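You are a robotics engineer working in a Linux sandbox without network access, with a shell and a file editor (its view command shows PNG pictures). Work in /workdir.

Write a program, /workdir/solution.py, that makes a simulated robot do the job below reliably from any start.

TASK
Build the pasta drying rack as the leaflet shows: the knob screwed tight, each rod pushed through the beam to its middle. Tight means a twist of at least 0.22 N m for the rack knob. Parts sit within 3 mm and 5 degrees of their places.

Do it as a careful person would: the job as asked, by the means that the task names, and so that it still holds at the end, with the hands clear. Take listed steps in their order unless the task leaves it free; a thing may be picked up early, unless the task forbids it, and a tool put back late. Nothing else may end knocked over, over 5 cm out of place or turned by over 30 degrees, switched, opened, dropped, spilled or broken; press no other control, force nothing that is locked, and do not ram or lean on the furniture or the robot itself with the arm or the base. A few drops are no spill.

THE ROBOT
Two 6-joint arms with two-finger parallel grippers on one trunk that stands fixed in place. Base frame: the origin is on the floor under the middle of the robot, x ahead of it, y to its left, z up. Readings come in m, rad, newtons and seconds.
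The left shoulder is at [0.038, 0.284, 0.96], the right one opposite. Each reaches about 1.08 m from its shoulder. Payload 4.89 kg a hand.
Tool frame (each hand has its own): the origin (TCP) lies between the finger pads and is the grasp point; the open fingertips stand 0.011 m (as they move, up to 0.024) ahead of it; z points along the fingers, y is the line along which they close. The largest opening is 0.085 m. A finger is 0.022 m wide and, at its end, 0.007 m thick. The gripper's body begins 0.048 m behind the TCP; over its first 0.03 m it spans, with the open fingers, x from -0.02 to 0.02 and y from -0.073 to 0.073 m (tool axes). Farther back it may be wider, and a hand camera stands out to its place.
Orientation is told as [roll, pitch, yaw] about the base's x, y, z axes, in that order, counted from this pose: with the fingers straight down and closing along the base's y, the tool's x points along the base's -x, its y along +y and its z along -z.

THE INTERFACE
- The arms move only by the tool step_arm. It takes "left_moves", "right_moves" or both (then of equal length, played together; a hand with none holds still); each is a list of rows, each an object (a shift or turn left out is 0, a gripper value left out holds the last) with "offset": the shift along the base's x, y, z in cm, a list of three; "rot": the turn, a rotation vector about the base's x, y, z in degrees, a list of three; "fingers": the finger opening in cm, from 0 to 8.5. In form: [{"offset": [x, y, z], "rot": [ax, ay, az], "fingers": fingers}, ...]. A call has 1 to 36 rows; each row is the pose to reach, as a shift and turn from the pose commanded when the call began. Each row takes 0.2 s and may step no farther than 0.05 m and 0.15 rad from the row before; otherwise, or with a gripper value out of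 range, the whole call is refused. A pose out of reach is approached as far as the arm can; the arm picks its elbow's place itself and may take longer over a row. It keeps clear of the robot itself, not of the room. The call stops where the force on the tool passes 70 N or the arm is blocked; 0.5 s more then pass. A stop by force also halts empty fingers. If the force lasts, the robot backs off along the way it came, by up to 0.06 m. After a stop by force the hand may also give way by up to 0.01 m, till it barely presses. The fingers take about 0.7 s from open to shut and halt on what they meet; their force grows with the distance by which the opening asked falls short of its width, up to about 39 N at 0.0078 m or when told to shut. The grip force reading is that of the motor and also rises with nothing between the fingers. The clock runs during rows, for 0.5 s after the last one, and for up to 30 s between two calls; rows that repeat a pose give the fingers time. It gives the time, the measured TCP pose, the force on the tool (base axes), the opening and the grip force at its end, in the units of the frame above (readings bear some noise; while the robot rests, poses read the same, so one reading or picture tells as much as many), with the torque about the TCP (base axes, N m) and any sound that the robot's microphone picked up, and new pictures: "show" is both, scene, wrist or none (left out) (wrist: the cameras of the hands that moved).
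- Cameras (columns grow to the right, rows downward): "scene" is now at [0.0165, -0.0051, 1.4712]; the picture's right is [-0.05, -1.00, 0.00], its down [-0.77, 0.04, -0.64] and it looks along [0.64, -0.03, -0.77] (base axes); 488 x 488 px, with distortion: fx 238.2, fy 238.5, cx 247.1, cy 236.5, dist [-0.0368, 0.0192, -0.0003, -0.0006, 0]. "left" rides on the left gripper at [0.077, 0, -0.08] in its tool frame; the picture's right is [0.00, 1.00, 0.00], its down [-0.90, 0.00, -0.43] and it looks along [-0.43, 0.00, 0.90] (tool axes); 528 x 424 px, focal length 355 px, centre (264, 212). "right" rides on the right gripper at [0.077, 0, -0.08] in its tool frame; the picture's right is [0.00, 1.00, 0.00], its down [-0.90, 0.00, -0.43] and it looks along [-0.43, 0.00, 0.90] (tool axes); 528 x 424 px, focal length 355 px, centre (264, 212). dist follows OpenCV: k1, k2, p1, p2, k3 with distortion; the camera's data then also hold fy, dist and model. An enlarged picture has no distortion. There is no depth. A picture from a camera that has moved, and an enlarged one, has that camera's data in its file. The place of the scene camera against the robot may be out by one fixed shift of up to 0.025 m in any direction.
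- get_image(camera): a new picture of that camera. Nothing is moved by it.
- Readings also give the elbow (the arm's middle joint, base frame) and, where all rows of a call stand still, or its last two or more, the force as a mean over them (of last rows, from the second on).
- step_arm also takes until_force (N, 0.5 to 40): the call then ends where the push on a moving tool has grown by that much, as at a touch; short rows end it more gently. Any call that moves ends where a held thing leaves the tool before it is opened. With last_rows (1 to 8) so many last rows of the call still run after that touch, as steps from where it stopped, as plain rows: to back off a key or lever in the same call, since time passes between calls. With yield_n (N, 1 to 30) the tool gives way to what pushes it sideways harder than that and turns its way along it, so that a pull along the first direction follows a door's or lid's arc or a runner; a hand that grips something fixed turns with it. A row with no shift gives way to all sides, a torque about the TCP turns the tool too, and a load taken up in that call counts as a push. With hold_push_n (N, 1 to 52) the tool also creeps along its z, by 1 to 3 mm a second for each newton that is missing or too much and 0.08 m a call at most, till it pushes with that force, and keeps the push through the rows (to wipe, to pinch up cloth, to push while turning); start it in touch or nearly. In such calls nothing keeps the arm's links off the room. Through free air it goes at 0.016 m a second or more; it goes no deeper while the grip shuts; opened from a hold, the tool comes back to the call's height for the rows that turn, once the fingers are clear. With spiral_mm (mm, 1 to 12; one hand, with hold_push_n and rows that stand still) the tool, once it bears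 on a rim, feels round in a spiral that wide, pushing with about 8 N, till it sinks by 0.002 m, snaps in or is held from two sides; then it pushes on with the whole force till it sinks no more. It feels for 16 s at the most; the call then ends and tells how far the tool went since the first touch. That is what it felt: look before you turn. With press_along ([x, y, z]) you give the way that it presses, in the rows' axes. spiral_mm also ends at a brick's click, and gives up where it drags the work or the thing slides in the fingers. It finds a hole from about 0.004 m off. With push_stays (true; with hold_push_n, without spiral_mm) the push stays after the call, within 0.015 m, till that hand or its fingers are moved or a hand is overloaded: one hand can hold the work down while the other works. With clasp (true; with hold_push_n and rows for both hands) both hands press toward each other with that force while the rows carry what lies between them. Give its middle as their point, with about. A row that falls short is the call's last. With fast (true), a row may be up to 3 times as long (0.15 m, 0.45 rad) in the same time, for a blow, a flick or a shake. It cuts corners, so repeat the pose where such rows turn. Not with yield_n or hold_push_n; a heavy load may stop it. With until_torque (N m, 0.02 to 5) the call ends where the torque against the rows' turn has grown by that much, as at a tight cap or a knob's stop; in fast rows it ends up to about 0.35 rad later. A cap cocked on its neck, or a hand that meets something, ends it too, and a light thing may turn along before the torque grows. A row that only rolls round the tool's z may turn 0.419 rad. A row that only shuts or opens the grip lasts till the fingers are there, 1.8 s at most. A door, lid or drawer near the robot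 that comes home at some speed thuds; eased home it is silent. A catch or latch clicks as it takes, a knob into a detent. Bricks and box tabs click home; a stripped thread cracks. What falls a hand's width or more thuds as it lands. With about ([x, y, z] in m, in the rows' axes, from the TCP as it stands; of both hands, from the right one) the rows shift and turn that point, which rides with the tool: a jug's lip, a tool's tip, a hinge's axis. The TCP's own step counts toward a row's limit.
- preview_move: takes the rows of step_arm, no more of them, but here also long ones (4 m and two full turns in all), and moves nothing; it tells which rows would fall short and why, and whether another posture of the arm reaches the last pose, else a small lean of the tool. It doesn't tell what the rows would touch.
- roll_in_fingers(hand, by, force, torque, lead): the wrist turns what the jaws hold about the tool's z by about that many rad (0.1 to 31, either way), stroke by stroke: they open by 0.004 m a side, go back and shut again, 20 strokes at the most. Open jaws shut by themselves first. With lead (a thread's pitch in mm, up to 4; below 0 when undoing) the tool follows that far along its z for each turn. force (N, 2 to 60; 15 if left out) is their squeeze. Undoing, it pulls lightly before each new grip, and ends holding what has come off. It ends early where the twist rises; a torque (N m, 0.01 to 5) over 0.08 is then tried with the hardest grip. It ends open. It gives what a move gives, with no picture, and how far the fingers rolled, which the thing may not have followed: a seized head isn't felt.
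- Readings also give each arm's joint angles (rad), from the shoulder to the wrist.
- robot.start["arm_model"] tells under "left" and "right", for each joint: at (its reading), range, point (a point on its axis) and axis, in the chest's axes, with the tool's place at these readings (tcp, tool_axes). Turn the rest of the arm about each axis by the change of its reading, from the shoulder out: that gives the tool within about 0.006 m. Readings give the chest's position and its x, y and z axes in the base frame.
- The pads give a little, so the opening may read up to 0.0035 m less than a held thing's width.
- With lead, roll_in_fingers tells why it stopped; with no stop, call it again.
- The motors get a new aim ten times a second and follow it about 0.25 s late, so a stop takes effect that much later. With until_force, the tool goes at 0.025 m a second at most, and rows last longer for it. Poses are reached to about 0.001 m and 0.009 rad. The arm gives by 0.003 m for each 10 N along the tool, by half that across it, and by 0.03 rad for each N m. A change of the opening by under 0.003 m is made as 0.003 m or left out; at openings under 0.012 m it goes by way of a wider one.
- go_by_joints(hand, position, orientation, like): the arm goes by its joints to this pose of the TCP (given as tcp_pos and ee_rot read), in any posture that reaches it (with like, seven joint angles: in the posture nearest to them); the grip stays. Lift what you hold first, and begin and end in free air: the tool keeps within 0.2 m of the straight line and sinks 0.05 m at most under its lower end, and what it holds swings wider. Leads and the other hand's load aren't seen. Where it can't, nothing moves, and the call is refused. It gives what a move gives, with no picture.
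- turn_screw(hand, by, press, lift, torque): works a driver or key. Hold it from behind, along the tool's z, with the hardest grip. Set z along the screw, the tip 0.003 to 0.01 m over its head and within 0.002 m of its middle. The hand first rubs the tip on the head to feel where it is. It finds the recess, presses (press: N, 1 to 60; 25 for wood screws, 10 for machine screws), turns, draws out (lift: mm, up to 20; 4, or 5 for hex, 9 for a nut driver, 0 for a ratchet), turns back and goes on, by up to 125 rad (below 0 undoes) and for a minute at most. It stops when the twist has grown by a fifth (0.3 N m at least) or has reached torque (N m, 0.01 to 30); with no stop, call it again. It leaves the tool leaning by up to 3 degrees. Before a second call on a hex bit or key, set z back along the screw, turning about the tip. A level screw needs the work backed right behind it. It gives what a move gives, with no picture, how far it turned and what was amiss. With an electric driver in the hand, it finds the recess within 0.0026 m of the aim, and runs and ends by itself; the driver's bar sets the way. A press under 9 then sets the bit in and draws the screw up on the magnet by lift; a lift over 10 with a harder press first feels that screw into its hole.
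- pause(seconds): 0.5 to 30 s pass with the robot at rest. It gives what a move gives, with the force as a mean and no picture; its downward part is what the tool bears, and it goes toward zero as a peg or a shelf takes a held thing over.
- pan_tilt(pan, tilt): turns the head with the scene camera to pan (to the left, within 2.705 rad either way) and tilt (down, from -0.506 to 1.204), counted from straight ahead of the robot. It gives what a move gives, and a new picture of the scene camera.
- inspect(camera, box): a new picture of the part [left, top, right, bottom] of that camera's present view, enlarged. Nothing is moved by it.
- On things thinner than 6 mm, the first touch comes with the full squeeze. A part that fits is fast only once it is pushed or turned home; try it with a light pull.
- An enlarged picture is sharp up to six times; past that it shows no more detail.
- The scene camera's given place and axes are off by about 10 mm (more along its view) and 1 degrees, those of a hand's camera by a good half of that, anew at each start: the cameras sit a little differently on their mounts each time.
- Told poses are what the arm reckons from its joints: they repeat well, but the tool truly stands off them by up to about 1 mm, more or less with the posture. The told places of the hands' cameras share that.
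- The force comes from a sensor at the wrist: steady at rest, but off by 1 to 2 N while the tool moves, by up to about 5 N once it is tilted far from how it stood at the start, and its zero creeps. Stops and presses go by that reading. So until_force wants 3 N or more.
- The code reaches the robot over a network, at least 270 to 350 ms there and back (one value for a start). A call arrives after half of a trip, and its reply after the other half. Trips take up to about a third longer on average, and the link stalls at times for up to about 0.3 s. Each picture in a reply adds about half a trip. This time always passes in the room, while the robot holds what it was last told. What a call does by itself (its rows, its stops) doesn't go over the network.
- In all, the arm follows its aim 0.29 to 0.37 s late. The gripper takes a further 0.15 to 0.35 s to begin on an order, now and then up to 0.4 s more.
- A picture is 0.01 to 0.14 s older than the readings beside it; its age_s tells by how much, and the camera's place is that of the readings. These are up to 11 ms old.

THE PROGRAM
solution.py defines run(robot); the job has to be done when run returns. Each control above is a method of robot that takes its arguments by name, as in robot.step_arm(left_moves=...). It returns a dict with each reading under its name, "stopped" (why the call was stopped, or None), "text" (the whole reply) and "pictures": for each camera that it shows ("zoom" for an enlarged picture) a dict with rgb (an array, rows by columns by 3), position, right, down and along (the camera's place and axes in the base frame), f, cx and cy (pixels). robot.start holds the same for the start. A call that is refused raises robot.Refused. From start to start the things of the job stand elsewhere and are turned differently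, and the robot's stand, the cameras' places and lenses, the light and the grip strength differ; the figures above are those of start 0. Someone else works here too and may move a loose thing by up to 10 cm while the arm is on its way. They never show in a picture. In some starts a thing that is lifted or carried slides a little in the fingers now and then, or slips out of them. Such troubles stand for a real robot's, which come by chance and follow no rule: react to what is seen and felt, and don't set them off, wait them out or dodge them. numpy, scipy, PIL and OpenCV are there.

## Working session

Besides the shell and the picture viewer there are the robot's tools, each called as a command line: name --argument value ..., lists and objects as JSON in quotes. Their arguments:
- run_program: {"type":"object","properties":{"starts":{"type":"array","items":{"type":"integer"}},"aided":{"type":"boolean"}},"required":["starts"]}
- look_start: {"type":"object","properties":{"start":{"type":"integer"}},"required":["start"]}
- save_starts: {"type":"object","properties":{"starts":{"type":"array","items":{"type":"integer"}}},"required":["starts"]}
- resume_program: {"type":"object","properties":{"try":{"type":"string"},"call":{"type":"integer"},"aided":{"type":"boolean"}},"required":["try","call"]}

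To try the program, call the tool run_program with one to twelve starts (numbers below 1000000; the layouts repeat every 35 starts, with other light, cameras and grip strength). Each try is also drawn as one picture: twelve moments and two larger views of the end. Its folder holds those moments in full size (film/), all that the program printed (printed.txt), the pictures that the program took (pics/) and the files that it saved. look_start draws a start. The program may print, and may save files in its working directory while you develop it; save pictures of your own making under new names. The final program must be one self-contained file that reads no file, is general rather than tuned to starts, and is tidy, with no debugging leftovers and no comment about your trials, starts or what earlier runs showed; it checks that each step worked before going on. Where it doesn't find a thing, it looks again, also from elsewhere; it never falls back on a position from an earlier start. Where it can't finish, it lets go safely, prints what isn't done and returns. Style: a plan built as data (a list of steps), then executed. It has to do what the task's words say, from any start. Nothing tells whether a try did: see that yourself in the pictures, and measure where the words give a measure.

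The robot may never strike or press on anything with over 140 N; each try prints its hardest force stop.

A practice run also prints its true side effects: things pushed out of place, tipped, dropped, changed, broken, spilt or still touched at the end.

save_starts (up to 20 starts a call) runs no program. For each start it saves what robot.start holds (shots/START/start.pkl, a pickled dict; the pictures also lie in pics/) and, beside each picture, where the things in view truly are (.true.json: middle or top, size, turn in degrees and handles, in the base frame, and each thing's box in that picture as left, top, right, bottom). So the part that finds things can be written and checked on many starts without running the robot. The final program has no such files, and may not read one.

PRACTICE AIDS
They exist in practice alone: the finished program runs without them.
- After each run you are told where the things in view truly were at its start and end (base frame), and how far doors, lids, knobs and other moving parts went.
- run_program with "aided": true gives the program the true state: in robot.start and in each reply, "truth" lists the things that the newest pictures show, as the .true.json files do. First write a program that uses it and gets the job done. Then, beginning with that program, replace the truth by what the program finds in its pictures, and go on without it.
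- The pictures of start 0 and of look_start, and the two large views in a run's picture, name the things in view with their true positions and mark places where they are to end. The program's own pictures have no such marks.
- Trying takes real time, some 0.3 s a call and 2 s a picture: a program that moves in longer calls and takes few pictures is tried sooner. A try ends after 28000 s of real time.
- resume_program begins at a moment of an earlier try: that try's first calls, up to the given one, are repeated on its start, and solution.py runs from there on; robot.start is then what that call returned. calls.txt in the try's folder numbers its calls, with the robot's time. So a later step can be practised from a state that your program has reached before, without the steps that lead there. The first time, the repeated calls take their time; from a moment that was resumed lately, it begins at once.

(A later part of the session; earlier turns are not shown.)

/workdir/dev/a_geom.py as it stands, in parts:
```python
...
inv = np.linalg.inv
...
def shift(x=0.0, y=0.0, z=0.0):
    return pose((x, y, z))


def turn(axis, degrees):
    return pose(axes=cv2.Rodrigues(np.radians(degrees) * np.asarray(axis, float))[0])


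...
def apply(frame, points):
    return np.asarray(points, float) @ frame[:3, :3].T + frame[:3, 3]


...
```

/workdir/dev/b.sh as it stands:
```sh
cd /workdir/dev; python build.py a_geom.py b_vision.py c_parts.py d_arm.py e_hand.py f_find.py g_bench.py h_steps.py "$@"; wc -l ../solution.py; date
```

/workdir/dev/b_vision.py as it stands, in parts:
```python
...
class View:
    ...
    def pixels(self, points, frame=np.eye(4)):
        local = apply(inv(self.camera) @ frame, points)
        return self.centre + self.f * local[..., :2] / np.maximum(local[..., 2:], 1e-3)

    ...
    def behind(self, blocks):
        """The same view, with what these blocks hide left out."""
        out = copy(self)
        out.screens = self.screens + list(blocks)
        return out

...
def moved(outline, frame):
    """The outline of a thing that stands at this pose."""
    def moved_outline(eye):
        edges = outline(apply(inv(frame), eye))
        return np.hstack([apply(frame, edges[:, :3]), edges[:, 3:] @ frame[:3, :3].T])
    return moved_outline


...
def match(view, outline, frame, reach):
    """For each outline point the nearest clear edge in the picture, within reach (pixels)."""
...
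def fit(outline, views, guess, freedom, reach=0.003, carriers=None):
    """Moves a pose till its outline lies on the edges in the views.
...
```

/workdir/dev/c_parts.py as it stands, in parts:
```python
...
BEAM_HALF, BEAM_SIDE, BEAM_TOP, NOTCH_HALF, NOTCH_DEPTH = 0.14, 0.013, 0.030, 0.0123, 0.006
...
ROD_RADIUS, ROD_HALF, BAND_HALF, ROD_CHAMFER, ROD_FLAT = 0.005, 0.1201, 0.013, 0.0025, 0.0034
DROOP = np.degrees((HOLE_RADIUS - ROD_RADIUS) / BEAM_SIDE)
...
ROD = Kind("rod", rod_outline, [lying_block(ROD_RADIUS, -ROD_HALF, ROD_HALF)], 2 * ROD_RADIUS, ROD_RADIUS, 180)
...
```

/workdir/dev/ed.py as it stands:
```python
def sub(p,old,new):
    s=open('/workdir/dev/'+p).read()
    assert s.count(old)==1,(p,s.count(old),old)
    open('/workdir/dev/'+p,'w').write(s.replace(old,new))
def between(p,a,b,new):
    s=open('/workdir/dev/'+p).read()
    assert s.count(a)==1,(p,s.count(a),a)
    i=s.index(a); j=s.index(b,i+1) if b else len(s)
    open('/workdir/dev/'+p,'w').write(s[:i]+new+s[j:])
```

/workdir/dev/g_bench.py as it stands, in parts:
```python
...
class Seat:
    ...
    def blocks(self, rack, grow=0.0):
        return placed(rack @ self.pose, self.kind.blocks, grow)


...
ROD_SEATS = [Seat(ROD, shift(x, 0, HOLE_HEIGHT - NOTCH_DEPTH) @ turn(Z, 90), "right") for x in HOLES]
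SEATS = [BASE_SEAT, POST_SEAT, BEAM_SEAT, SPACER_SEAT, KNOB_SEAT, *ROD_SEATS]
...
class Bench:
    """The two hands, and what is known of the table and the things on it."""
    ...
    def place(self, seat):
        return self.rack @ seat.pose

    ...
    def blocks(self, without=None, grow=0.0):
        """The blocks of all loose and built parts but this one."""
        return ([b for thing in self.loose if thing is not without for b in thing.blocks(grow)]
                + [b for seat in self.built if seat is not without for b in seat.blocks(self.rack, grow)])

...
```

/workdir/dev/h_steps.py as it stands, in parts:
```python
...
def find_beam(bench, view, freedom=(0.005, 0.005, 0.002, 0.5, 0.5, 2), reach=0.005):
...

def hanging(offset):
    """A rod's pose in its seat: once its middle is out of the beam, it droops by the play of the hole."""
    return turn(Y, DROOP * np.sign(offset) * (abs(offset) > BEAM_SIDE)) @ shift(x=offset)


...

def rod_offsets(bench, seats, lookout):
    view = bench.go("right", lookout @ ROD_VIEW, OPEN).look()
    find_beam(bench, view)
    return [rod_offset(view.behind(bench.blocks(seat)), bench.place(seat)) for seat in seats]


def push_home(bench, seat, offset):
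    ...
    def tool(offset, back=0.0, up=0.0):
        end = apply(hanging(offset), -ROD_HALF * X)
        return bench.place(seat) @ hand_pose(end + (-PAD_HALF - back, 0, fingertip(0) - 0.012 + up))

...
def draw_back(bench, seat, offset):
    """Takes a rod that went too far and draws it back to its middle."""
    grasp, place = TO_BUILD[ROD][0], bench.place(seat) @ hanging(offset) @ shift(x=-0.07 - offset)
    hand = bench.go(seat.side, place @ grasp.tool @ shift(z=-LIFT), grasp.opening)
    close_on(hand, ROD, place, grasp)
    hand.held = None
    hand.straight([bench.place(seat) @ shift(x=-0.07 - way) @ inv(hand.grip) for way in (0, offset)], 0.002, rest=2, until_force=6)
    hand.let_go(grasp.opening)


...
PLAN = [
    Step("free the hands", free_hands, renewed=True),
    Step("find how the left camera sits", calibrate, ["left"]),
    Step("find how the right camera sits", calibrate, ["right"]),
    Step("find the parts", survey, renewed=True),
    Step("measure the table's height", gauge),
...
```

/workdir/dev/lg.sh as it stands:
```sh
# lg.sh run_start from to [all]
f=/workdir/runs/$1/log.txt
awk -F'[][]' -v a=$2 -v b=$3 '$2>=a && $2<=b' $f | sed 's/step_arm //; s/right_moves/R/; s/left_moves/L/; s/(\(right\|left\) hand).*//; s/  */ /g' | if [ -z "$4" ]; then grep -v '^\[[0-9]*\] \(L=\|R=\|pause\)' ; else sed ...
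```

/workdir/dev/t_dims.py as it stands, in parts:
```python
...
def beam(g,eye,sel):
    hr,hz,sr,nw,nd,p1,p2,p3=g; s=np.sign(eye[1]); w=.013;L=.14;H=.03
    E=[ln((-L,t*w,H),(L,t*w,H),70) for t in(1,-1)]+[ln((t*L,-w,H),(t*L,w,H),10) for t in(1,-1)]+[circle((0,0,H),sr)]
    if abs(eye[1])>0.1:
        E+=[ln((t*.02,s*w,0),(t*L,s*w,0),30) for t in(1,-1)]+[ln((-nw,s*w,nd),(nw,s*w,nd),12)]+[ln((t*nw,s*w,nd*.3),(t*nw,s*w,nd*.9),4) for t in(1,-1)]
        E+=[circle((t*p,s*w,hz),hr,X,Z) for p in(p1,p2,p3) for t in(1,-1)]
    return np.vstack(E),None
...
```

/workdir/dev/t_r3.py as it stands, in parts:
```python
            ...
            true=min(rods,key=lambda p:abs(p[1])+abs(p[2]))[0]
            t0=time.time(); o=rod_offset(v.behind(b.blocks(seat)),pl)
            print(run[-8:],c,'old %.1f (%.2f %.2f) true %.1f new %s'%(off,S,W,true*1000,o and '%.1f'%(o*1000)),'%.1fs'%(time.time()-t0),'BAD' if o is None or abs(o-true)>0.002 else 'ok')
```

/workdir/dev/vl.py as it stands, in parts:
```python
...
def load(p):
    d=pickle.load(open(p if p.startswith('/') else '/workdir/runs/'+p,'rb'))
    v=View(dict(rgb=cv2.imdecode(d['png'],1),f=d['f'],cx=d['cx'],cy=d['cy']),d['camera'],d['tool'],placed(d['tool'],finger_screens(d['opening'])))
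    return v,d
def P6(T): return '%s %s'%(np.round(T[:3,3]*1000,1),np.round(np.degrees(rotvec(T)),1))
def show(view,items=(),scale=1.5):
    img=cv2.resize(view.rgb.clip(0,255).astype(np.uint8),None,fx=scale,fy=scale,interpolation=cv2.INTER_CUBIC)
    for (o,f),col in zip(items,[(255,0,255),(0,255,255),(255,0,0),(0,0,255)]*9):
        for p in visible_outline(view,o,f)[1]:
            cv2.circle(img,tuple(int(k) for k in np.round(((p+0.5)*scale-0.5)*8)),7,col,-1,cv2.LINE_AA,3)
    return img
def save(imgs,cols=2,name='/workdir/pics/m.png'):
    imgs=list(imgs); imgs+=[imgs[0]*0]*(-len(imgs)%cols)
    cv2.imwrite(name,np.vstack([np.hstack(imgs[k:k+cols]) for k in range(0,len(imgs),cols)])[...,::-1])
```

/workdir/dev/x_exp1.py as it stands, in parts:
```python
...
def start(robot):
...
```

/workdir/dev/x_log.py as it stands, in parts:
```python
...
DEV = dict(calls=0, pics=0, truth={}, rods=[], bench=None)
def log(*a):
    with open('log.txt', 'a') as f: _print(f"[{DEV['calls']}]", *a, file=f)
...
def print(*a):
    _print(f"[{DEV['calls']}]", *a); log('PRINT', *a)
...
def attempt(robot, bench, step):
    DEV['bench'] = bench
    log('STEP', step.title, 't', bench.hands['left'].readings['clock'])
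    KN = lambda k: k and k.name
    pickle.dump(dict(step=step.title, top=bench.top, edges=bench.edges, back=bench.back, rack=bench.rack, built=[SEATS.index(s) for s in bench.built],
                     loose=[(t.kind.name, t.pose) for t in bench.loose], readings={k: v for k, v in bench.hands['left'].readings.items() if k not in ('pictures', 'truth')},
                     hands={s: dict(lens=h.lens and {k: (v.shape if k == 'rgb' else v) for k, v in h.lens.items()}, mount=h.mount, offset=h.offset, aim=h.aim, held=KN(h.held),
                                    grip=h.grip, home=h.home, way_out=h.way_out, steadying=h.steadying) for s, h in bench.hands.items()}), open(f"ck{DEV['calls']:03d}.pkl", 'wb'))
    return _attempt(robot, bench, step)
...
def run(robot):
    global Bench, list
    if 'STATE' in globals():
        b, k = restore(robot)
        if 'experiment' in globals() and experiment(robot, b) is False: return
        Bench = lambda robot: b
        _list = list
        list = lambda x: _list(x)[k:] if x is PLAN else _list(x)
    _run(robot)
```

```bash
cd /workdir/dev; cat > t_r4.py <<'E'
from vl import *
imgs=[]
for run,c,k,offs in (('021_start8',596,2,[0]),('021_start5',368,2,[0,-0.005,-0.01]),('021_start16',598,5,[-0.015,-0.04]),('021_start5',405,3,[0,-0.005]),('021_start5',483,3,[-0.01,-0.005]),('021_start8',565,5,[-0.02,-0.045])):
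    v,d=load(f'{run}/v{c:03d}.pkl')
    b=Bench.__new__(Bench); b.rack=d['rack']; b.built=[SEATS[k] for k in d['built']]; b.loose=[]
    find_beam(b,v); seat=ROD_SEATS[k]; pl=b.place(seat); w=v.behind(b.blocks(seat)); items=[]
    for o in offs:
        f=fit(ROD.outline,[w],pl@hanging(o),(0.01, 0.0005, 0.0003, 0, 0.5, 0.7), 0.003)
        print(run,c,o,'%.2f %.2f'%(f.support,f.weakest),f.count,P6(inv(pl)@f.pose)); items.append((ROD.outline,f.pose))
    im=show(w,items[:2],2.4); cx=int(v.pixels([[0,0,0]],pl)[0,0]*2.4); cx=np.clip(cx,130,im.shape[1]-130)
    imgs.append(im[:,cx-130:cx+130])
save(imgs,6)
E
python t_r4.py
```

```text
021_start8 596 0 0.97 0.96 148 [ 2.3 -1.9 -5. ] [-0.  -0.9  0.4]
021_start5 368 0 0.05 0.03 116 [ 7.3 -0.   0. ] [ 0.  -0.1 -0.2]
021_start5 368 -0.005 0.12 0.08 115 [-7.5 -0.   0. ] [-0.   0.   0.2]
021_start5 368 -0.01 0.13 0.09 115 [-7.5 -0.   0. ] [0.  0.  0.1]
021_start16 598 -0.015 0.85 0.93 124 [-13.3  -0.   -0.3] [-0.  -2.7  1.2]
021_start16 598 -0.04 0.99 0.99 125 [-39.5  -0.6  -1. ] [-0.  -1.7  1.2]
021_start5 405 0 0.23 0.25 54 [-0.1  0.4  0. ] [-0.   0.1 -0.4]
021_start5 405 -0.005 0.42 0.40 68 [-6.6  0.5  0. ] [-0.   0.1 -0.3]
021_start5 483 -0.01 0.79 0.40 164 [-13.8   0.3   4. ] [-0.   1.9  0.5]
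021_start5 483 -0.005 0.76 0.46 161 [-6.9  0.5  0. ] [-0.   1.7  0.5]
021_start8 565 -0.02 0.88 0.91 125 [-20.2   0.3  -0.5] [-0.   0.3  1.1]
021_start8 565 -0.045 0.93 0.92 127 [-45.6   0.3  -1.2] [ 0.  -1.6 -0. ]
```

View /workdir/pics/m.png

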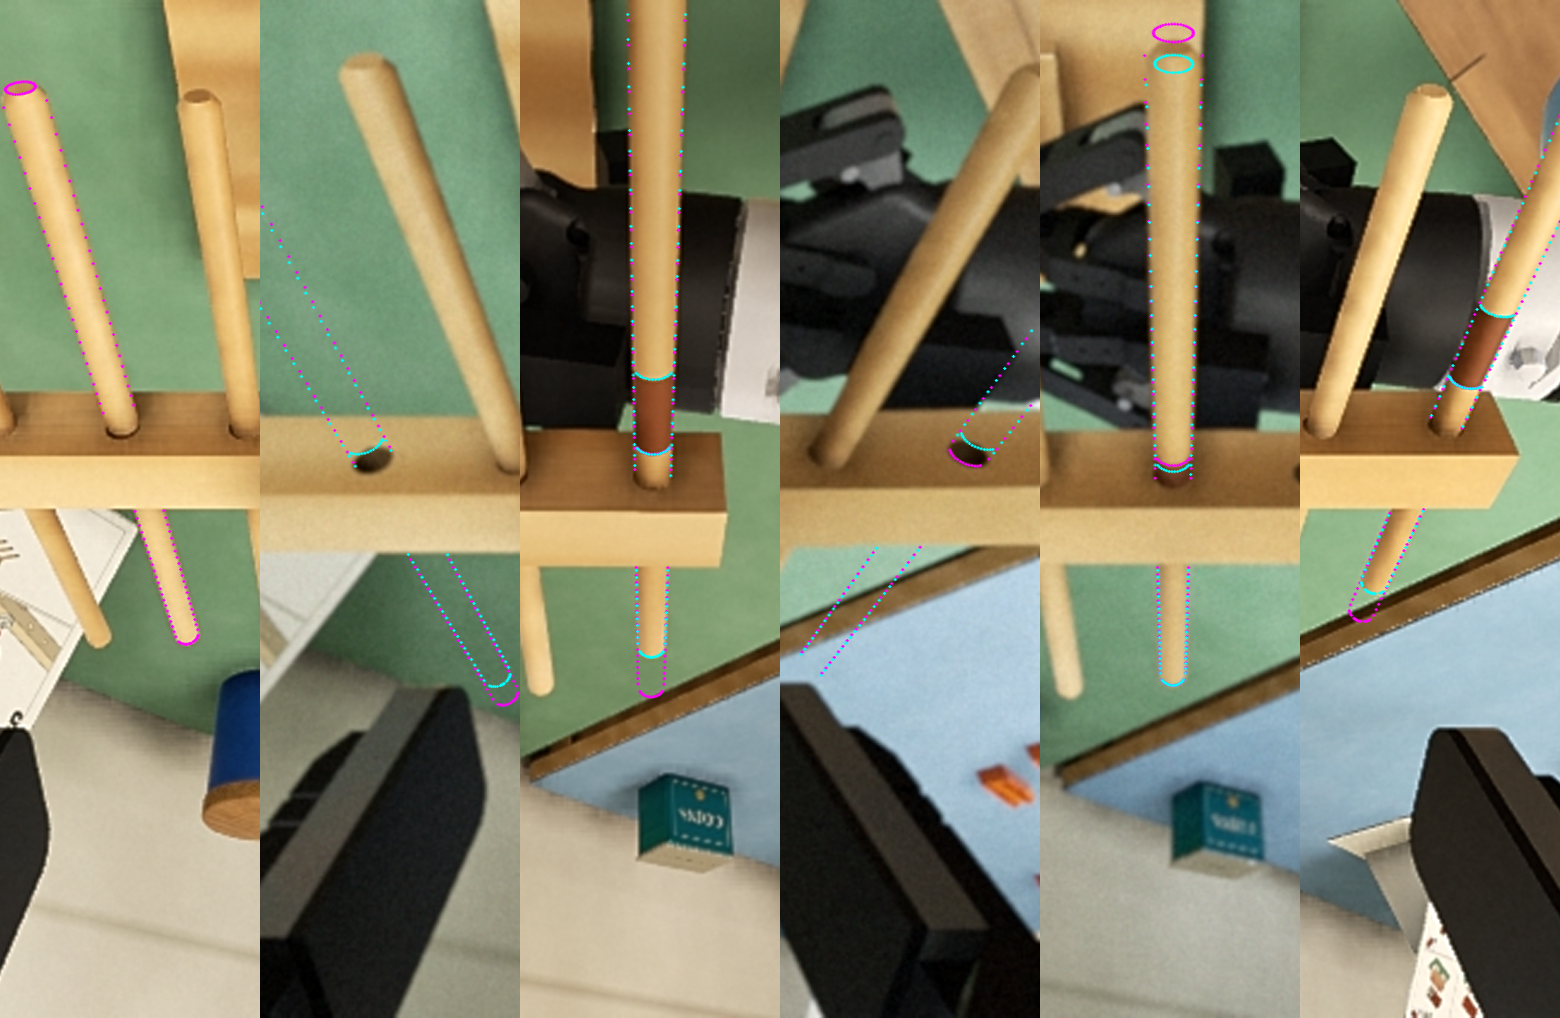

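```bash
cd /workdir/dev; cat > /tmp/e1.py <<'E'
import sys; sys.path.insert(0,'/workdir/dev')
from ed import *
between('h_steps.py','def hanging','def rod_offsets','''def droop(offset):
    """How a rod tips in its hole: by all the play, once its middle is out of the beam."""
    return turn(Y, DROOP * np.sign(offset) * (abs(offset) > BEAM_SIDE))


def rod_offset(views, place):
    """How far the rod in this hole stands off its middle, or None if the views show no rod there."""
    def trial(offset):
        fitted = fit(moved(ROD.outline, shift(x=offset)), views, place @ droop(offset), (0.01, 0, 0, 0, 0.4, 0.7), 0.003)
        return fitted.support + fitted.weakest, offset + (inv(place) @ fitted.pose)[0, 3]

    merit, offset = max(trial(offset) for offset in np.r_[-0.12:0.121:0.005, -0.012:0.0121:0.002])
    return offset if merit > 1.3 else None


''')
sub('h_steps.py','rod_offset(view.behind(bench.blocks(seat)),','rod_offset([view.behind(bench.blocks(seat))],')
sub('h_steps.py','apply(hanging(offset), -ROD_HALF * X)','apply(droop(offset), (offset - ROD_HALF) * X)')
sub('h_steps.py','hanging(offset) @ shift(x=-0.07 - offset)','droop(offset) @ shift(x=-0.07)')
sub('t_r3.py','rod_offset(v.behind(b.blocks(seat)),pl)','rod_offset([v.behind(b.blocks(seat))],pl)')
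sub('t_r3.py',"abs(o-true)>0.002","abs(o-true)>0.0013")
E
python /tmp/e1.py; export OMP_NUM_THREADS=1 OPENBLAS_NUM_THREADS=1; python t_r3.py > /tmp/o.txt; grep -c ok /tmp/o.txt; grep BAD /tmp/o.txt; awk '{print $(NF-1)}' /tmp/o.txt | sort -n | tail -3
```

```text
148
1_start1 466 old 0.1 (0.89 0.89) true 1.9 new 0.0 1.7s BAD
1_start1 582 old -1.3 (0.97 0.97) true 0.8 new -1.3 1.8s BAD
1_start1 584 old -0.6 (0.71 0.59) true -0.9 new None 1.7s BAD
1_start1 584 old -1.3 (0.96 0.95) true 0.5 new -1.3 1.4s BAD
_start16 409 old -8.8 (0.93 0.90) true -7.5 new -8.9 1.4s BAD
1_start6 374 old 0.3 (0.97 0.97) true 1.6 new 0.3 1.2s BAD
1_start6 443 old 1.0 (0.55 0.52) true -106.0 new -108.1 1.3s BAD
1_start8 565 old 0.6 (0.99 0.94) true 2.0 new 0.6 1.3s BAD
1.8s
1.9s
1.9s
```

```bash
cd /workdir/dev; python - <<'E'
import re,numpy as np,collections
D=collections.defaultdict(list)
for l in open('/tmp/o.txt'):
    m=re.match(r'\S*?start(\d+) .*true (\S+) new (\S+)',l)
    if m[3]!='None' and abs(float(m[2]))<6: D[m[1]].append(float(m[3])-float(m[2]))
for k,v in D.items(): print(k,len(v),'%.2f %.2f'%(np.mean(v),np.std(v)))
E
cat x_drop.py; cat x_keys.py | cut -c1-300; for s in 0 2 3 9 12 13; do echo == $s; grep -n 'VIEWS\|PRINT' ../runs/021_start$s/log.txt | cut -c1-150; done
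```

```text
1 13 -0.68 0.88
16 5 -0.18 0.43
5 15 -0.43 0.48
6 6 -0.58 0.45
8 18 -0.84 0.27


# ---- dev: drop experiment (own releases) on some starts
def toss(bench, side, goal, rng):
    hand = bench.hands[side]; play = Hand.play; got = []
    def rec(self, tools, opening=None, **o):
        if self is hand and self.held: got.extend(tools); return None
        return play(self, tools, opening, **o)
    Hand.play = rec
    try: bench.go(side, goal)
    finally: Hand.play = play
    n = int(np.clip(rng.uniform(0.3, 1.1) * len(got), 4, len(got)))
    tools = (got + [got[-1]] * 3)[:n]
    if len(tools) > 26: hand.play(tools[:-20]); tools = tools[-20:]
    way = [t @ inv(hand.offset) for t in tools]
    rows = [{"offset": (100 * (to[:3, 3] - hand.aim[:3, 3])).tolist(), "rot": np.degrees(rotvec(to @ inv(hand.aim))).tolist()} for to in way]
    rows[-4]['fingers'] = 100 * (hand.held.width + 0.005)
    kind, hand.held = hand.held, None
    hand.call('step_arm', **{side + '_moves': rows})
    hand.aim = hand.told
    log('TOSS', kind.name, 'from', np.round(hand.tool[:3, 3], 3))
    for k in range(2):
        hand.call('pause', seconds=1.5)
    return kind.name, hand.tool[:3, 3]
def drops(robot, rng):
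    bench = Bench(robot)
    for step in PLAN[:[s.title for s in PLAN].index('lay the beam on the post')]:
        if not attempt(robot, bench, step): return
    Bench.go.__defaults__ = (None, bench.clutter()[1:])
    out = []
    for seat in (BEAM_SEAT, SPACER_SEAT, KNOB_SEAT, ROD_SEATS[0], ROD_SEATS[3]):
        try:
            pick = None
            for _ in range(3):
                pick = plan_fetch(bench, seat)
                if pick and take(bench, pick): break
            hand = bench.hands[seat.side]
            if not hand.held: continue
            goal = bench.place(seat) @ shift(ROD_WAY[0][0], 0, ROD_WAY[0][1]) @ inv(hand.grip) if seat.kind is ROD else \
                shift(z=seat.entry + seat.hover + 0.012) @ bench.place(seat) @ inv(hand.grip) @ shift(0, SIDE_STEP, -0.005)
            out.append(toss(bench, seat.side, goal, rng))
        except Trouble as t:
            print(t); attempt(robot, bench, PLAN[0])
    pickle.dump(out, open('tossed.pkl', 'wb'))
    log('VIEWS')
    for side, *view in LOOKOUTS[0] + LOOKOUTS[1]:
        bench.go(side, hand_pose(*view), OPEN, bench.clutter()).look()
    c = bench.rack[:3, 3] * (1, 1, 0) + bench.top * Z
    for side, yaw in (('left', -70), ('left', 0), ('right', 70)):
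        try: bench.go(side, pose(c) @ turn(Z, yaw) @ hand_pose((-0.17, 0, 0.22), 0, -10), OPEN, bench.clutter()).look()
        except Trouble as t: print(t)
    for t in [t for t in DEV['last'] if t['name'] in ('rack knob', 'rack beam', 'spacer ring')]:
        for dy in (0, 0.05):
            try: bench.go('left', hand_pose(np.array(t['centre']) + (0, dy, 0.09), -20), OPEN, bench.clutter()[1:]).look()
            except Trouble as e: print(e)
    park(bench)
_run2 = run
def run(robot):
    key = int(abs(robot.start['left_tcp_pos'][0] * 1e4 + robot.start['right_tcp_pos'][1] * 1e5))
    if key in KEYS: return drops(robot, np.random.default_rng(key))
    _run2(robot)
KEYS = [29613, 33652, 33058, 30701, 20540, 35210, 22435]
== 0
238:[165] VIEWS
258:[198] PRINT there is no room for the left hand
== 2
238:[163] VIEWS
256:[192] PRINT there is no room for the left hand
257:[192] PRINT there is no room for the left hand
== 3
154:[109] PRINT the fingers met something on their way to the spacer ring
202:[141] VIEWS
== 9
203:[140] VIEWS
221:[169] PRINT there is no room for the left hand
== 12
213:[148] VIEWS
233:[181] PRINT the left arm doesn't reach there
234:[181] PRINT the left arm doesn't reach there
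== 13
152:[108] PRINT the spacer ring isn't where it lay
197:[139] VIEWS
```

```bash
cd /workdir/dev; export OMP_NUM_THREADS=1 OPENBLAS_NUM_THREADS=1; cat >> x_log.py <<'E'
_rod_offset = rod_offset
def rod_offset(views, place):
    o = _rod_offset(views, place); log('rod offset', o and round(o * 1000, 1)); return o
E
timeout 500 python dry.py 8 2>&1 | tail -5; python build.py a_geom.py b_vision.py c_parts.py d_arm.py e_hand.py f_find.py g_bench.py h_steps.py x_log.py --state ../runs/021_start8/ck208.pkl; sed -n 205,211p ../runs/021_start8/calls.txt | cut -c1-150
```

```text
8 t1212 pics132 cpu14 elbow0.49 site (0.76 0.06 -45) beam:l0>(0.83 0.27 0) post:l0>(0.96 0.36 150) base:r0>(0.76 0.06 45) spac:l27>(0.92 0.18 0) r32 r32 r32 r32 r32!24 r32!24 push the first inner rod to its middle: a rod isn't in its hole push the first inner rod to its middle: a rod isn't in its hole push the first inner rod to its middle: a rod isn't in its hole
205 598.3 s step_arm
206 599.8 s step_arm
207 601.4 s step_arm
208 602.9 s step_arm
209 605.4 s step_arm
210 605.7 s get_image
211 612.5 s step_arm
```

resume_program --try "021_start8" --call 208 --aided true

```text
start 8: the program crashed; ended at 606 s after 2 calls; force stops 0; side effects: none; picture: runs/022_start8/film.png
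truly, at the start (base frame, m): pasta rack base middle [0.822, -0.031, 0.758], turned -83.0 degrees; rack post middle [0.885, 0.121, 0.752], turned -91.0 degrees; rack beam middle [0.795, 0.297, 0.755], turned 98.0 degrees; drying rod middle [0.71, -0.377, 0.757], turned 7.0 degrees; drying rod middle [0.749, -0.372, 0.757], turned 7.0 degrees; drying rod middle [0.789, -0.367, 0.757], turned 7.0 degrees; drying rod middle [0.829, -0.362, 0.757], turned 7.0 degrees; drying rod middle [0.868, -0.357, 0.757], turned 7.0 degrees; drying rod middle [0.908, -0.352, 0.757], turned 7.0 degrees; rack knob middle [0.715, 0.343, 0.753], turned 103.0 degrees
truly, at the end (base frame, m): pasta rack base middle [0.759, 0.061, 0.758], turned -45.0 degrees; rack post middle [0.759, 0.061, 0.884], turned -135.0 degrees; rack beam middle [0.759, 0.061, 0.99], turned 135.0 degrees; spacer ring middle [0.759, 0.061, 1.009], turned -47.0 degrees; drying rod middle [0.71, -0.377, 0.757], turned 7.0 degrees; drying rod middle [0.749, -0.372, 0.757], turned 7.0 degrees; drying rod middle [0.789, -0.367, 0.757], turned 7.0 degrees; drying rod middle [0.829, -0.362, 0.757], turned 7.0 degrees; drying rod middle [0.868, -0.357, 0.757], turned 7.0 degrees; drying rod middle [0.908, -0.352, 0.757], turned 7.0 degrees; rack knob middle [0.759, 0.061, 1.027], turned 65.0 degrees
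Traceback (most recent call last):
  File "solution.py", line 1986, in run
    _run(robot)
    ~~~~^^^^^^^
  File "solution.py", line 1856, in run
    if attempt(robot, bench, todo[0]):
       ~~~~~~~^^^^^^^^^^^^^^^^^^^^^^^
  File "solution.py", line 1946, in attempt
    return _attempt(robot, bench, step)
  File "solution.py", line 1843, in attempt
    if any(step.action(bench, *step.arguments) for _ in range(ROUNDS)):
       ~~~^^^^^^^^^^^^^^^^^^^^^^^^^^^^^^^^^^^^^^^^^^^^^^^^^^^^^^^^^^^^
  File "solution.py", line 1843, in <genexpr>
    if any(step.action(bench, *step.arguments) for _ in range(ROUNDS)):
           ~~~~~~~~~~~^^^^^^^^^^^^^^^^^^^^^^^^
  File "solution.py", line 1783, in push_rod
    grasp = fetch(bench, seat)
  File "solution.py", line 1408, in fetch
    steady_rack(bench)
    ~~~~~~~~~~~^^^^^^^
  File "solution.py", line 1524, in steady_rack
    find_beam(bench, bench.go("left", bench.rack @ TOP_VIEW, OPEN).look())
    ~~~~~~~~~^^^^^^^^^^^^^^^^^^^^^^^^^^^^^^^^^^^^^^^^^^^^^^^^^^^^^^^^^^^^^
  File "solution.py", line 1514, in find_beam
    fitted = track(BEAM.outline, [view], bench.place(BEAM_SEAT), freedom, reach, moves)
  File "solution.py", line 1903, in track
    f = _track(outline, views, guess, freedom, reach, moves, carriers)
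  File "solution.py", line 531, in track
    fits = [fit(outline, views, guess, freedom, reach, carriers)]
            ~~~^^^^^^^^^^^^^^^^^^^^^^^^^^^^^^^^^^^^^^^^^^^^^^^^^
  File "solution.py", line 272, in fit
    outlines = outline if isinstance(outline, list) else [outline] * len(views)
                          ~~~~~~~~~~^^^^^^^^^^^^^^^
TypeError: isinstance() arg 2 must be a type, a tuple of types, or a union
```

```bash
cd /workdir/dev; export OMP_NUM_THREADS=1 OPENBLAS_NUM_THREADS=1; cat > /tmp/e1.py <<'E'
import sys; sys.path.insert(0,'/workdir/dev')
from ed import *
sub('x_log.py','''        _list = list
        list = lambda x: _list(x)[k:] if x is PLAN else _list(x)
''','''        DEV['skip'] = k
''')
sub('x_log.py','global Bench, list','global Bench')
sub('x_log.py','''    DEV['bench'] = bench
    log('STEP\'''','''    DEV['bench'] = bench
    if DEV.get('skip'):
        DEV['skip'] -= 1
        return True
    log('STEP\'''')
E
python /tmp/e1.py; cat dry.py; python build.py a_geom.py b_vision.py c_parts.py d_arm.py e_hand.py f_find.py g_bench.py h_steps.py x_log.py --state ../runs/021_start8/ck208.pkl
```

```text
"""Runs the program against a perfect kinematic robot without pictures, on the surveyed layouts."""
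import sys,os,pickle,time,traceback
G={}; exec(compile(''.join(open(f'/workdir/dev/{f}.py').read() for f in 'a_geom b_vision c_parts d_arm e_hand f_find g_bench h_steps'.split()),'sol','exec'),G); globals().update(G)
np.set_printoptions(precision=3,suppress=True,linewidth=170)
KINDS={k.name:k for k in (BASE,REST,BEAM,POST,ROD,KNOB,SPACER)}
class Fake:
    class Refused(Exception): pass
    def __init__(s,rd):
        s.start=rd; s.rd=dict(rd); s.arm={h:Arm(rd['arm_model'][h],rd['chest position']) for h in('left','right')}
        s.T={h:pose(rd[h+'_tcp_pos'],Rotation.from_euler('xyz',rd[h+'_ee_rot']).as_matrix())@DOWN for h in s.arm}
        s.t=0; s.pics=0; s.width=0; s.tq=0; s.notes=[]; s.floor=None; s.least=9
    def reply(s,**k):
        for h,T in s.T.items():
            s.rd[h+'_tcp_pos']=T[:3,3].tolist(); s.rd[h+'_ee_rot']=Rotation.from_matrix((T@DOWN)[:3,:3]).as_euler('xyz').tolist()
            s.rd[h+'_joint angles']=np.insert(s.arm[h].solve([T])[0][0],2,0).tolist(); s.rd[h+'_torque']=[0,0,s.tq]; s.rd[h+'_mean force']=[0,0,0]
        s.t+=0.85
        return {**s.rd,'stopped':None,'text':'',**k}
    def step_arm(s,**kw):
        for h in s.T:
            T0=s.T[h]; assert len(kw.get(h+'_moves',[]))<=36
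            for r in kw.get(h+'_moves',[]):
                T=pose(T0[:3,3]+np.array(r.get('offset',[0,0,0]))/100,cv2.Rodrigues(np.radians(r.get('rot',[0.,0,0])))[0]@T0[:3,:3])
                d,a=gap(T,s.T[h]); assert d<0.05 and a<8.59,(d,a)
                s.t+=max(0.2,d/0.025 if 'until_force' in kw else 0)
                if 'hold_push_n' in kw: s.tq+=a*0.01
                q,ok=s.arm[h].solve([T])
                if not ok[0]: s.notes.append(f'OUT OF REACH {h} {T[:3,3]} {q}')
                s.least=min(s.least,q[0,2])
                s.T[h]=T
                if 'fingers' in r: s.rd[h+'_opening']=r['fingers']/100 or (0.024 if h=='left' and T[2,2]>-0.3 else s.width)
        return s.reply()
    def pause(s,**kw): return s.reply()
    def roll_in_fingers(s,**kw): s.t+=160; return s.reply(stopped='twist')
    def pic(s,h):
        C=s.T[h]@NOMINAL_MOUNT; s.pics+=1; s.t+=0.5
        return dict(rgb=np.zeros((424,528,3),np.uint8),f=355,cx=264,cy=212,position=C[:3,3],right=C[:3,0],down=C[:3,1],along=C[:3,2])
    def get_image(s,camera): return dict(pictures={camera:s.pic(camera)},text='',stopped=None)
    def inspect(s,camera,box): return dict(pictures={'zoom':s.pic(camera)},text='',stopped=None)
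G['track']=lambda o,v,guess,*a:Fit(guess,1.0,1.0,100)
G['hand_dummy']=0
G['find_mount']=lambda shots:(NOMINAL_MOUNT,1.0)
_close,_carry=close_on,carry
def P(T): return '(%.2f %.2f %d)'%(T[0,3],T[1,3],heading(T[:,0]))
def dry(st,lay=None,verbose=False):
    lay=lay or pickle.load(open(f'/workdir/dev/lay/{st}.pkl','rb'))
    r=Fake(pickle.load(open(f'/workdir/shots/{st}/start.pkl','rb'))); B=[]; snaps=[]
    def stock(b,views):
        if b.edges is None:
            B.append(b); b.top,b.edges,b.back=lay['top'],lay['edges'],lay['back']; b.loose=[Thing(KINDS[n],p) for n,p in lay['loose']]
            snaps.append([(t.kind.name,t.pose) for t in b.loose])
        elif b.rack is not None and not b.built and not b.lying(BASE): b.loose.append(Thing(BASE,b.place(BASE_SEAT)))
        return []
    Bench.take_stock=stock
    def close(hand,kind,place,grasp):
        r.width=kind.width; r.tq=0; _close(hand,kind,place,grasp)
        tilt=np.degrees(np.arccos(min(1,-hand.tool[2,2])))+0.3
        if kind is ROD: r.notes.append('r%d%s'%(tilt,'' if grasp.opening>0.025 else '!%d'%(1000*grasp.opening)))
        elif grasp.opening<FINGERS[kind][0][1]: r.notes.append('tight')
        if kind is POST and abs(tilt-45)<1 and B[0].built and len(snaps)==1: snaps.append([(t.kind.name,t.pose) for t in B[0].loose]+[('base',B[0].place(BASE_SEAT))])
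    def car(b,p):
        r.notes.append('%s:%s%d>%s'%(p.thing.kind.name[:4],p.side[0],np.degrees(np.arccos(-p.grasp.tool[2,2])),P(p.goal))); _carry(b,p)
    G['close_on'],G['carry']=close,car
    out=[]; G['print']=lambda *a:out.append(' '.join(map(str,a)))
    t0=time.process_time(); run(r)
    print(st,'t%d pics%d cpu%d elbow%.2f'%(r.t,r.pics,time.process_time()-t0,r.least),'site',P(B[0].rack) if B[0].rack is not None else None,*r.notes[:16],*[o for o in out[:3] if 'is built' not in o],flush=True)
    pickle.dump((snaps,lay['edges']),open(f'/tmp/snap{st}.pkl','wb'))
    return not out[:-1] and 'is built' in out[-1]
if __name__=='__main__':
    for st in map(int,sys.argv[1:]): dry(st)
```

resume_program --try "021_start8" --call 208 --aided true

```text
start 8: the program ran to its end; ended at 2446 s after 758 calls; force stops 0; side effects: none; picture: runs/023_start8/film.png
truly, at the start (base frame, m): pasta rack base middle [0.822, -0.031, 0.758], turned -83.0 degrees; rack post middle [0.885, 0.121, 0.752], turned -91.0 degrees; rack beam middle [0.795, 0.297, 0.755], turned 98.0 degrees; drying rod middle [0.71, -0.377, 0.757], turned 7.0 degrees; drying rod middle [0.749, -0.372, 0.757], turned 7.0 degrees; drying rod middle [0.789, -0.367, 0.757], turned 7.0 degrees; drying rod middle [0.829, -0.362, 0.757], turned 7.0 degrees; drying rod middle [0.868, -0.357, 0.757], turned 7.0 degrees; drying rod middle [0.908, -0.352, 0.757], turned 7.0 degrees; rack knob middle [0.715, 0.343, 0.753], turned 103.0 degrees
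truly, at the end (base frame, m): pasta rack base middle [0.786, 0.093, 0.758], turned -44.0 degrees; rack post middle [0.786, 0.093, 0.884], turned -135.0 degrees; rack beam middle [0.786, 0.093, 0.99], turned 135.0 degrees; spacer ring middle [0.786, 0.093, 1.009], turned -46.0 degrees; drying rod middle [0.872, 0.01, 0.991], turned 134.0 degrees; drying rod middle [0.816, 0.066, 0.991], turned 135.0 degrees; drying rod middle [0.731, 0.151, 0.991], turned 136.0 degrees; drying rod middle [0.759, 0.122, 0.991], turned 135.0 degrees; drying rod middle [0.843, 0.037, 0.991], turned 134.0 degrees; drying rod middle [0.701, 0.178, 0.991], turned 137.0 degrees; rack knob middle [0.786, 0.093, 1.027], turned 67.0 degrees
[79] push the first inner rod to its middle: it doesn't come right
[147] push the first inner rod to its middle: it doesn't come right
[277] push the second inner rod to its middle: it doesn't come right
[403] push the first middle rod to its middle: it doesn't come right
[496] push the second middle rod to its middle: it doesn't come right
[695] push the second outer rod to its middle: it doesn't come right
[697] free the hands: the left hand was stopped: fell short
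[758] The rack is built.
```

```bash
cd /workdir/dev; W=210 sh lg.sh 023_start8 22 62 all | grep -v 'TRUE \(spacer\|rack knob\|rack post\)' | cut -c1-190
```

```text
[22] R=4 t 657.3 at [ 0.6837 -0.0686 1.0031] F [-0.9 -1.5 0.5] o 0.0096 34.5 
[23] R=4 t 659.1 at [ 0.6833 -0.0685 1.0025] F [-0.9 -1.7 -0.2] o 0.0096 34.6 
[24] R=6 until_force=5 t 661.2 at [ 0.695 -0.0573 1.0034] F [-0.7 -1.6 -0.2] o 0.0096 35.0 
[24] TRUE drying rod [0.701, -0.052, 0.991] 131.0 90
[25] R=18 until_force=10 t 665.9 at [ 0.7512 -0.0011 1.0034] F [-1. -2.5 0.8] o 0.0096 34.6 
[25] TRUE drying rod [0.757, 0.004, 0.991] 131.0 89
[25] let go rod mm [-42.1 1. -0.2] deg [-0.3 -0.1 -0.5]
[26] R=1 t 667.4 at [ 0.7512 -0.0011 1.0034] F [-0.9 -1.5 0.6] o 0.0285 0.1 
[26] TRUE drying rod [0.757, 0.004, 0.99] 122.0 88
[27] R=3 t 669.0 at [ 0.728 -0.0238 1.0542] F [-1. -0.4 -0.7] o 0.0285 0.2 
[28] R=11 t 672.1 at [ 0.6519 -0.099 1.0394] F [-0.1 -0.7 0.9] o 0.0 27.9 
[29] R=3 until_force=3 t 674.6 at [ 0.6532 -0.0999 0.9995] F [ 0.5 -0.3 0.2] o 0.0 27.9 
[30] R=14 until_force=5 t 676.6 at [ 0.6664 -0.0872 0.9994] F [-0.4 0.7 1.1] o 0.0 28.4 stopped in row 6 
[30] TRUE rack beam [0.761, 0.063, 0.99] 134.0 1
[30] TRUE drying rod [0.759, 0.006, 0.991] 125.0 89
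[31] R=3 t 678.2 at [ 0.6566 -0.096 1.0405] F [ 0. -0.4 0.4] o 0.0 28.3 
[32] R=7 t 680.6 at [ 0.7228 -0.031 1.1186] F [-0.7 -0.5 0.3] o 0.0852 0.0 
[33] fit f033_011_find_beam_beam S 0.99 W 0.99 402 moved mm [ 0.1 2.5 -0.2] deg [-0.6 0.1 -0.1] at [0.7607 0.0625 0.9758] -45.4
[33] rod offset -41.9
[34] R=7 t 685.0 at [ 0.6552 -0.098 1.0413] F [-0.5 -0.4 0.8] o 0.0 27.3 
[35] R=2 until_force=3 t 687.6 at [ 0.6548 -0.097 1.0012] F [ 0.4 -0.9 1.3] o 0.0 27.5 
[36] R=15 until_force=5 t 689.8 at [ 0.6671 -0.084 1.0017] F [-0.4 -0.6 0.5] o 0.0 27.4 stopped in row 7 
[36] TRUE rack beam [0.762, 0.065, 0.99] 135.0 1
[36] TRUE drying rod [0.761, 0.007, 0.991] 128.0 89
[37] R=3 t 691.3 at [ 0.6589 -0.0931 1.0408] F [ 0. 0.1 -0.6] o 0.0 27.5 
[38] R=7 t 693.7 at [ 0.7246 -0.0282 1.1184] F [-0.5 -1.2 0.1] o 0.0852 0.0 
[39] fit f039_012_find_beam_beam S 0.99 W 0.99 399 moved mm [-0.2 2. -0. ] deg [-0.6 -0.1 0.4] at [0.762 0.0641 0.9757] -45.0
[39] rod offset -41.7
[40] R=7 t 698.2 at [ 0.6583 -0.0961 1.0438] F [-0.4 -0.2 0.8] o 0.0 28.5 
[41] R=3 until_force=3 t 700.7 at [ 0.658 -0.0964 1.0021] F [ 0.1 -0.3 0.9] o 0.0 28.2 
[42] R=14 until_force=5 t 702.8 at [ 0.6706 -0.0836 1.002 ] F [ 0. -0.4 0.4] o 0.0 27.7 stopped in row 6 
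[42] TRUE rack beam [0.764, 0.066, 0.99] 135.0 1
[42] TRUE drying rod [0.762, 0.009, 0.992] 130.0 89
[43] R=4 t 704.5 at [ 0.6618 -0.0922 1.0422] F [-0.1 -0.3 0.2] o 0.0 27.6 
[44] R=7 t 706.8 at [ 0.7285 -0.026 1.119 ] F [-0.9 -1.5 -0.2] o 0.0852 0.1 
[45] fit f045_013_find_beam_beam S 1.00 W 1.00 400 moved mm [0.2 1.9 0.1] deg [-0.3 0. 0.4] at [0.7635 0.0653 0.9759] -44.6
[45] rod offset -41.2
[46] R=7 t 711.1 at [ 0.6615 -0.0948 1.0445] F [0.3 0.6 0.4] o 0.0 25.2 
[47] R=3 until_force=3 t 713.6 at [ 0.6595 -0.0953 1.0034] F [0.1 0. 0.9] o 0.0 24.9 
[48] R=14 until_force=5 t 715.7 at [ 0.6728 -0.0824 1.0027] F [ 0.4 -0.9 0.5] o 0.0 24.5 stopped in row 6 
[48] TRUE drying rod [0.764, 0.011, 0.992] 130.0 89
[49] R=3 t 717.3 at [ 0.6648 -0.0912 1.0433] F [-0.2 -0.1 0.7] o 0.0 24.7 
[50] R=7 t 719.6 at [ 0.7305 -0.024 1.1196] F [-0.9 -1.4 0.1] o 0.0852 0.0 
[51] fit f051_014_find_beam_beam S 0.99 W 0.99 400 moved mm [-0. 1.1 0. ] deg [-0.1 -0. 0.2] at [0.7643 0.066 0.9758] -44.4
[51] rod offset -40.3
[52] R=7 t 723.9 at [ 0.6637 -0.0939 1.0442] F [ 0.1 -0.1 1.2] o 0.0 27.5 
[53] R=2 until_force=3 t 726.4 at [ 0.6628 -0.0938 1.0045] F [-0.5 -0.6 1.2] o 0.0 27.2 
[54] R=14 until_force=5 t 728.5 at [ 0.6761 -0.0798 1.0049] F [-0.1 -0.5 0.3] o 0.0 27.8 stopped in row 6 
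[54] TRUE pasta rack base [0.761, 0.063, 0.758] -44.0 0
[54] TRUE drying rod [0.767, 0.014, 0.992] 130.0 89
[55] R=4 t 730.2 at [ 0.6676 -0.0883 1.0446] F [-0.3 -0.4 -0.1] o 0.0 27.4 
[56] R=7 t 732.6 at [ 0.7319 -0.0238 1.1205] F [-1.5 -1.5 -0.4] o 0.0852 0.1 
[57] fit f057_015_find_beam_beam S 0.99 W 0.99 400 moved mm [-0. 1. -0.1] deg [0.2 0.1 0.3] at [0.765 0.0668 0.9757] -44.1
[57] rod offset -37.3
[58] R=7 t 736.9 at [ 0.6676 -0.0918 1.0439] F [ 0.4 -0.1 0.5] o 0.0 28.4 
[59] R=3 until_force=3 t 739.5 at [ 0.6662 -0.0919 1.0037] F [-0.1 0. 0.9] o 0.0 28.3 
[60] R=13 until_force=5 t 741.4 at [ 0.6776 -0.0796 1.0035] F [-0.4 -1.5 1. ] o 0.0 28.5 stopped in row 6 
[60] TRUE rack beam [0.766, 0.068, 0.99] 136.0 2
[61] R=4 t 743.2 at [ 0.6694 -0.0883 1.0435] F [-0.2 -0.5 0.1] o 0.0 27.8 
[62] R=7 t 745.5 at [ 0.7331 -0.0228 1.1199] F [-0.6 -1.2 0.4] o 0.0852 0.0 
```

```bash
cd /workdir/dev; grep 'rod offset\|STEP push\|STEP check\|let go' ../runs/023_start8/log.txt | sed 's/rod offset //; s/STEP push the//; s/ rod to its middle.*/:/; s/let go rod mm/\nLG/' | tr '\n' ' ' | sed 's/LG/\nLG/g; s/\[[0-9]*\] //g'; echo; W=210 sh lg.sh 023_start8 690 700 all | cut -c1-200; ls -la --time-style=full-iso ../runs/023_start8/ck000.pkl ../runs/023_start8/log.txt ../runs/022_start8/log.txt
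```

```text
 first inner:  
LG [-42.1   1.   -0.2] deg [-0.3 -0.1 -0.5] -41.9 -41.7 -41.2 -40.3 -37.3 -37.1 -36.6 -36.4  first inner: -36.0 -35.6 -35.1 -34.6 -33.6 -33.3 -32.8 -31.9  first inner: -31.5 -30.2 -29.2 -27.2 -21.2 -10.0 -0.7  second inner:  
LG [-41.8   0.2  -0.5] deg [-0.  -0.1 -0.1] -40.1 -38.9 -37.8 -37.5 -36.3 -33.1 -31.5 -30.1  second inner: -23.9 -23.3 -18.6 -17.5 -5.6 -0.0  first middle:  
LG [-42.   -0.6  -0.2] deg [-0.2 -0.1  0.1] -35.6 -34.5 -33.7 -29.0 -28.0 -27.0 -19.4 -12.4  first middle: -0.5  second middle:  
LG [-42.2  -0.2  -0.4] deg [ 0.2 -0.1 -0. ] -41.8 -40.6 -38.9 -36.1 -35.5 -34.9 -34.6 -34.3  second middle: -34.2 -32.2 -31.8 -29.8 -23.3 -22.0 -6.6 0.0  first outer:  
LG [-41.9  -0.    0.2] deg [0.1 0.  0.1] -34.0 -33.2 -24.9 -17.4 -16.9 -12.2 0.7  second outer:  
LG [-42.3  -0.2  -0.1] deg [ 0.2 -0.3 -0.2] -35.7 -33.0 -31.8 -25.9 -24.4 -22.4 -22.0 -21.6  second outer: -20.1 -13.9 -0.7 STEP check all rods t 2370.2 4.4 2.3 -0.4 1.6 0.7 -0.0 4.1 2.1 1.0 0.8 -0.3 1.3 0.9 -0.4 
[690] R=7 t 2256.5 at [0.6439 0.1147 1.121 ] F [-1. 0.1 -0.1] o 0.0852 0.2 
[691] fit f691_147_find_beam_beam S 0.98 W 0.99 162 moved mm [ 0.1 0.7 -0.4] deg [-0.1 0. -0.3] at [0.7905 0.096 0.9751] -43.7
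[691] rod offset -21.6
[692] R=7 t 2260.9 at [0.5888 0.0589 1.0447] F [-0.2 1.1 0.3] o 0.0 28.2 
[693] R=2 until_force=3 t 2263.4 at [0.589 0.0588 1.005 ] F [-0.1 1.1 0.9] o 0.0 28.9 
[694] R=11 until_force=5 t 2265.6 at [0.6001 0.0708 1.0046] F [-0.2 1. 0.4] o 0.0 28.2 stopped in row 7 
[694] TRUE pasta rack base [0.785, 0.093, 0.758] -44.0 0
[694] TRUE rack post [0.788, 0.095, 0.885] -134.0 1
[694] TRUE spacer ring [0.791, 0.097, 1.01] -45.0 1
[694] TRUE drying rod [0.822, 0.071, 0.991] 144.0 91
[694] TRUE drying rod [0.848, 0.04, 0.991] 143.0 91
[694] TRUE drying rod [0.691, 0.165, 0.992] 133.0 89
[694] TRUE rack knob [0.791, 0.097, 1.028] 68.0 1
[695] R=4 t 2267.4 at [0.5919 0.062 1.0453] F [-0.2 1.1 -0.2] o 0.0 28.3 
[695] TRUE drying rod [0.877, 0.014, 0.991] 143.0 91
[695] PRINT push the second outer rod to its middle: it doesn't come right
[695] STEP free the hands t 2267.4
[696] L=1 t 2269.1 at [0.7869 0.0958 0.8817] F [ 1.2 -6.3 -0.9] o 0.0609 0.0 
[696] TRUE rack post [0.785, 0.093, 0.884] -134.0 0
[696] TRUE rack beam [0.786, 0.093, 0.99] 136.0 0
[696] TRUE spacer ring [0.786, 0.093, 1.009] -46.0 0
[696] TRUE drying rod [0.873, 0.01, 0.991] 134.0 90
[696] TRUE drying rod [0.817, 0.067, 0.991] 135.0 90
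[696] TRUE drying rod [0.729, 0.149, 0.991] 136.0 90
[696] TRUE drying rod [0.758, 0.122, 0.991] 137.0 90
[696] TRUE drying rod [0.843, 0.037, 0.991] 134.0 90
[696] TRUE drying rod [0.686, 0.162, 0.991] 124.0 88
[696] TRUE rack knob [0.785, 0.093, 1.027] 67.0 0
[697] L=3 t 2270.7 at [0.7436 0.1349 0.8925] F [ 1.2 -6.1 -0.5] o 0.0609 0.0 
[697] PRINT free the hands: the left hand was stopped: fell short
[697] STEP free the hands t 2270.7
[698] L=2 t 2272.0 at [0.7347 0.1227 0.8923] F [ 0.9 -5.9 -0.9] o 0.0609 0.2 
[698] STEP find the parts t 2272.0
[699] L=26 t 2278.3 at [0.5003 0.5485 1.0993] F [ 0.5 -0.7 -0.6] o 0.0852 0.1 
[700] L=2 t 2279.6 at [0.5004 0.5484 1.0994] F [ 0.4 -0.8 -0.7] o 0.0852 0.1 
-rw-r--r-- 1 agent agent    726 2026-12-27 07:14:11.749530151 +0000 ../runs/022_start8/log.txt
-rw-r--r-- 1 agent agent  10232 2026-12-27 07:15:24.700387533 +0000 ../runs/023_start8/ck000.pkl
-rw-r--r-- 1 agent agent 130459 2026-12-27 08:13:11.083841612 +0000 ../runs/023_start8/log.txt
```

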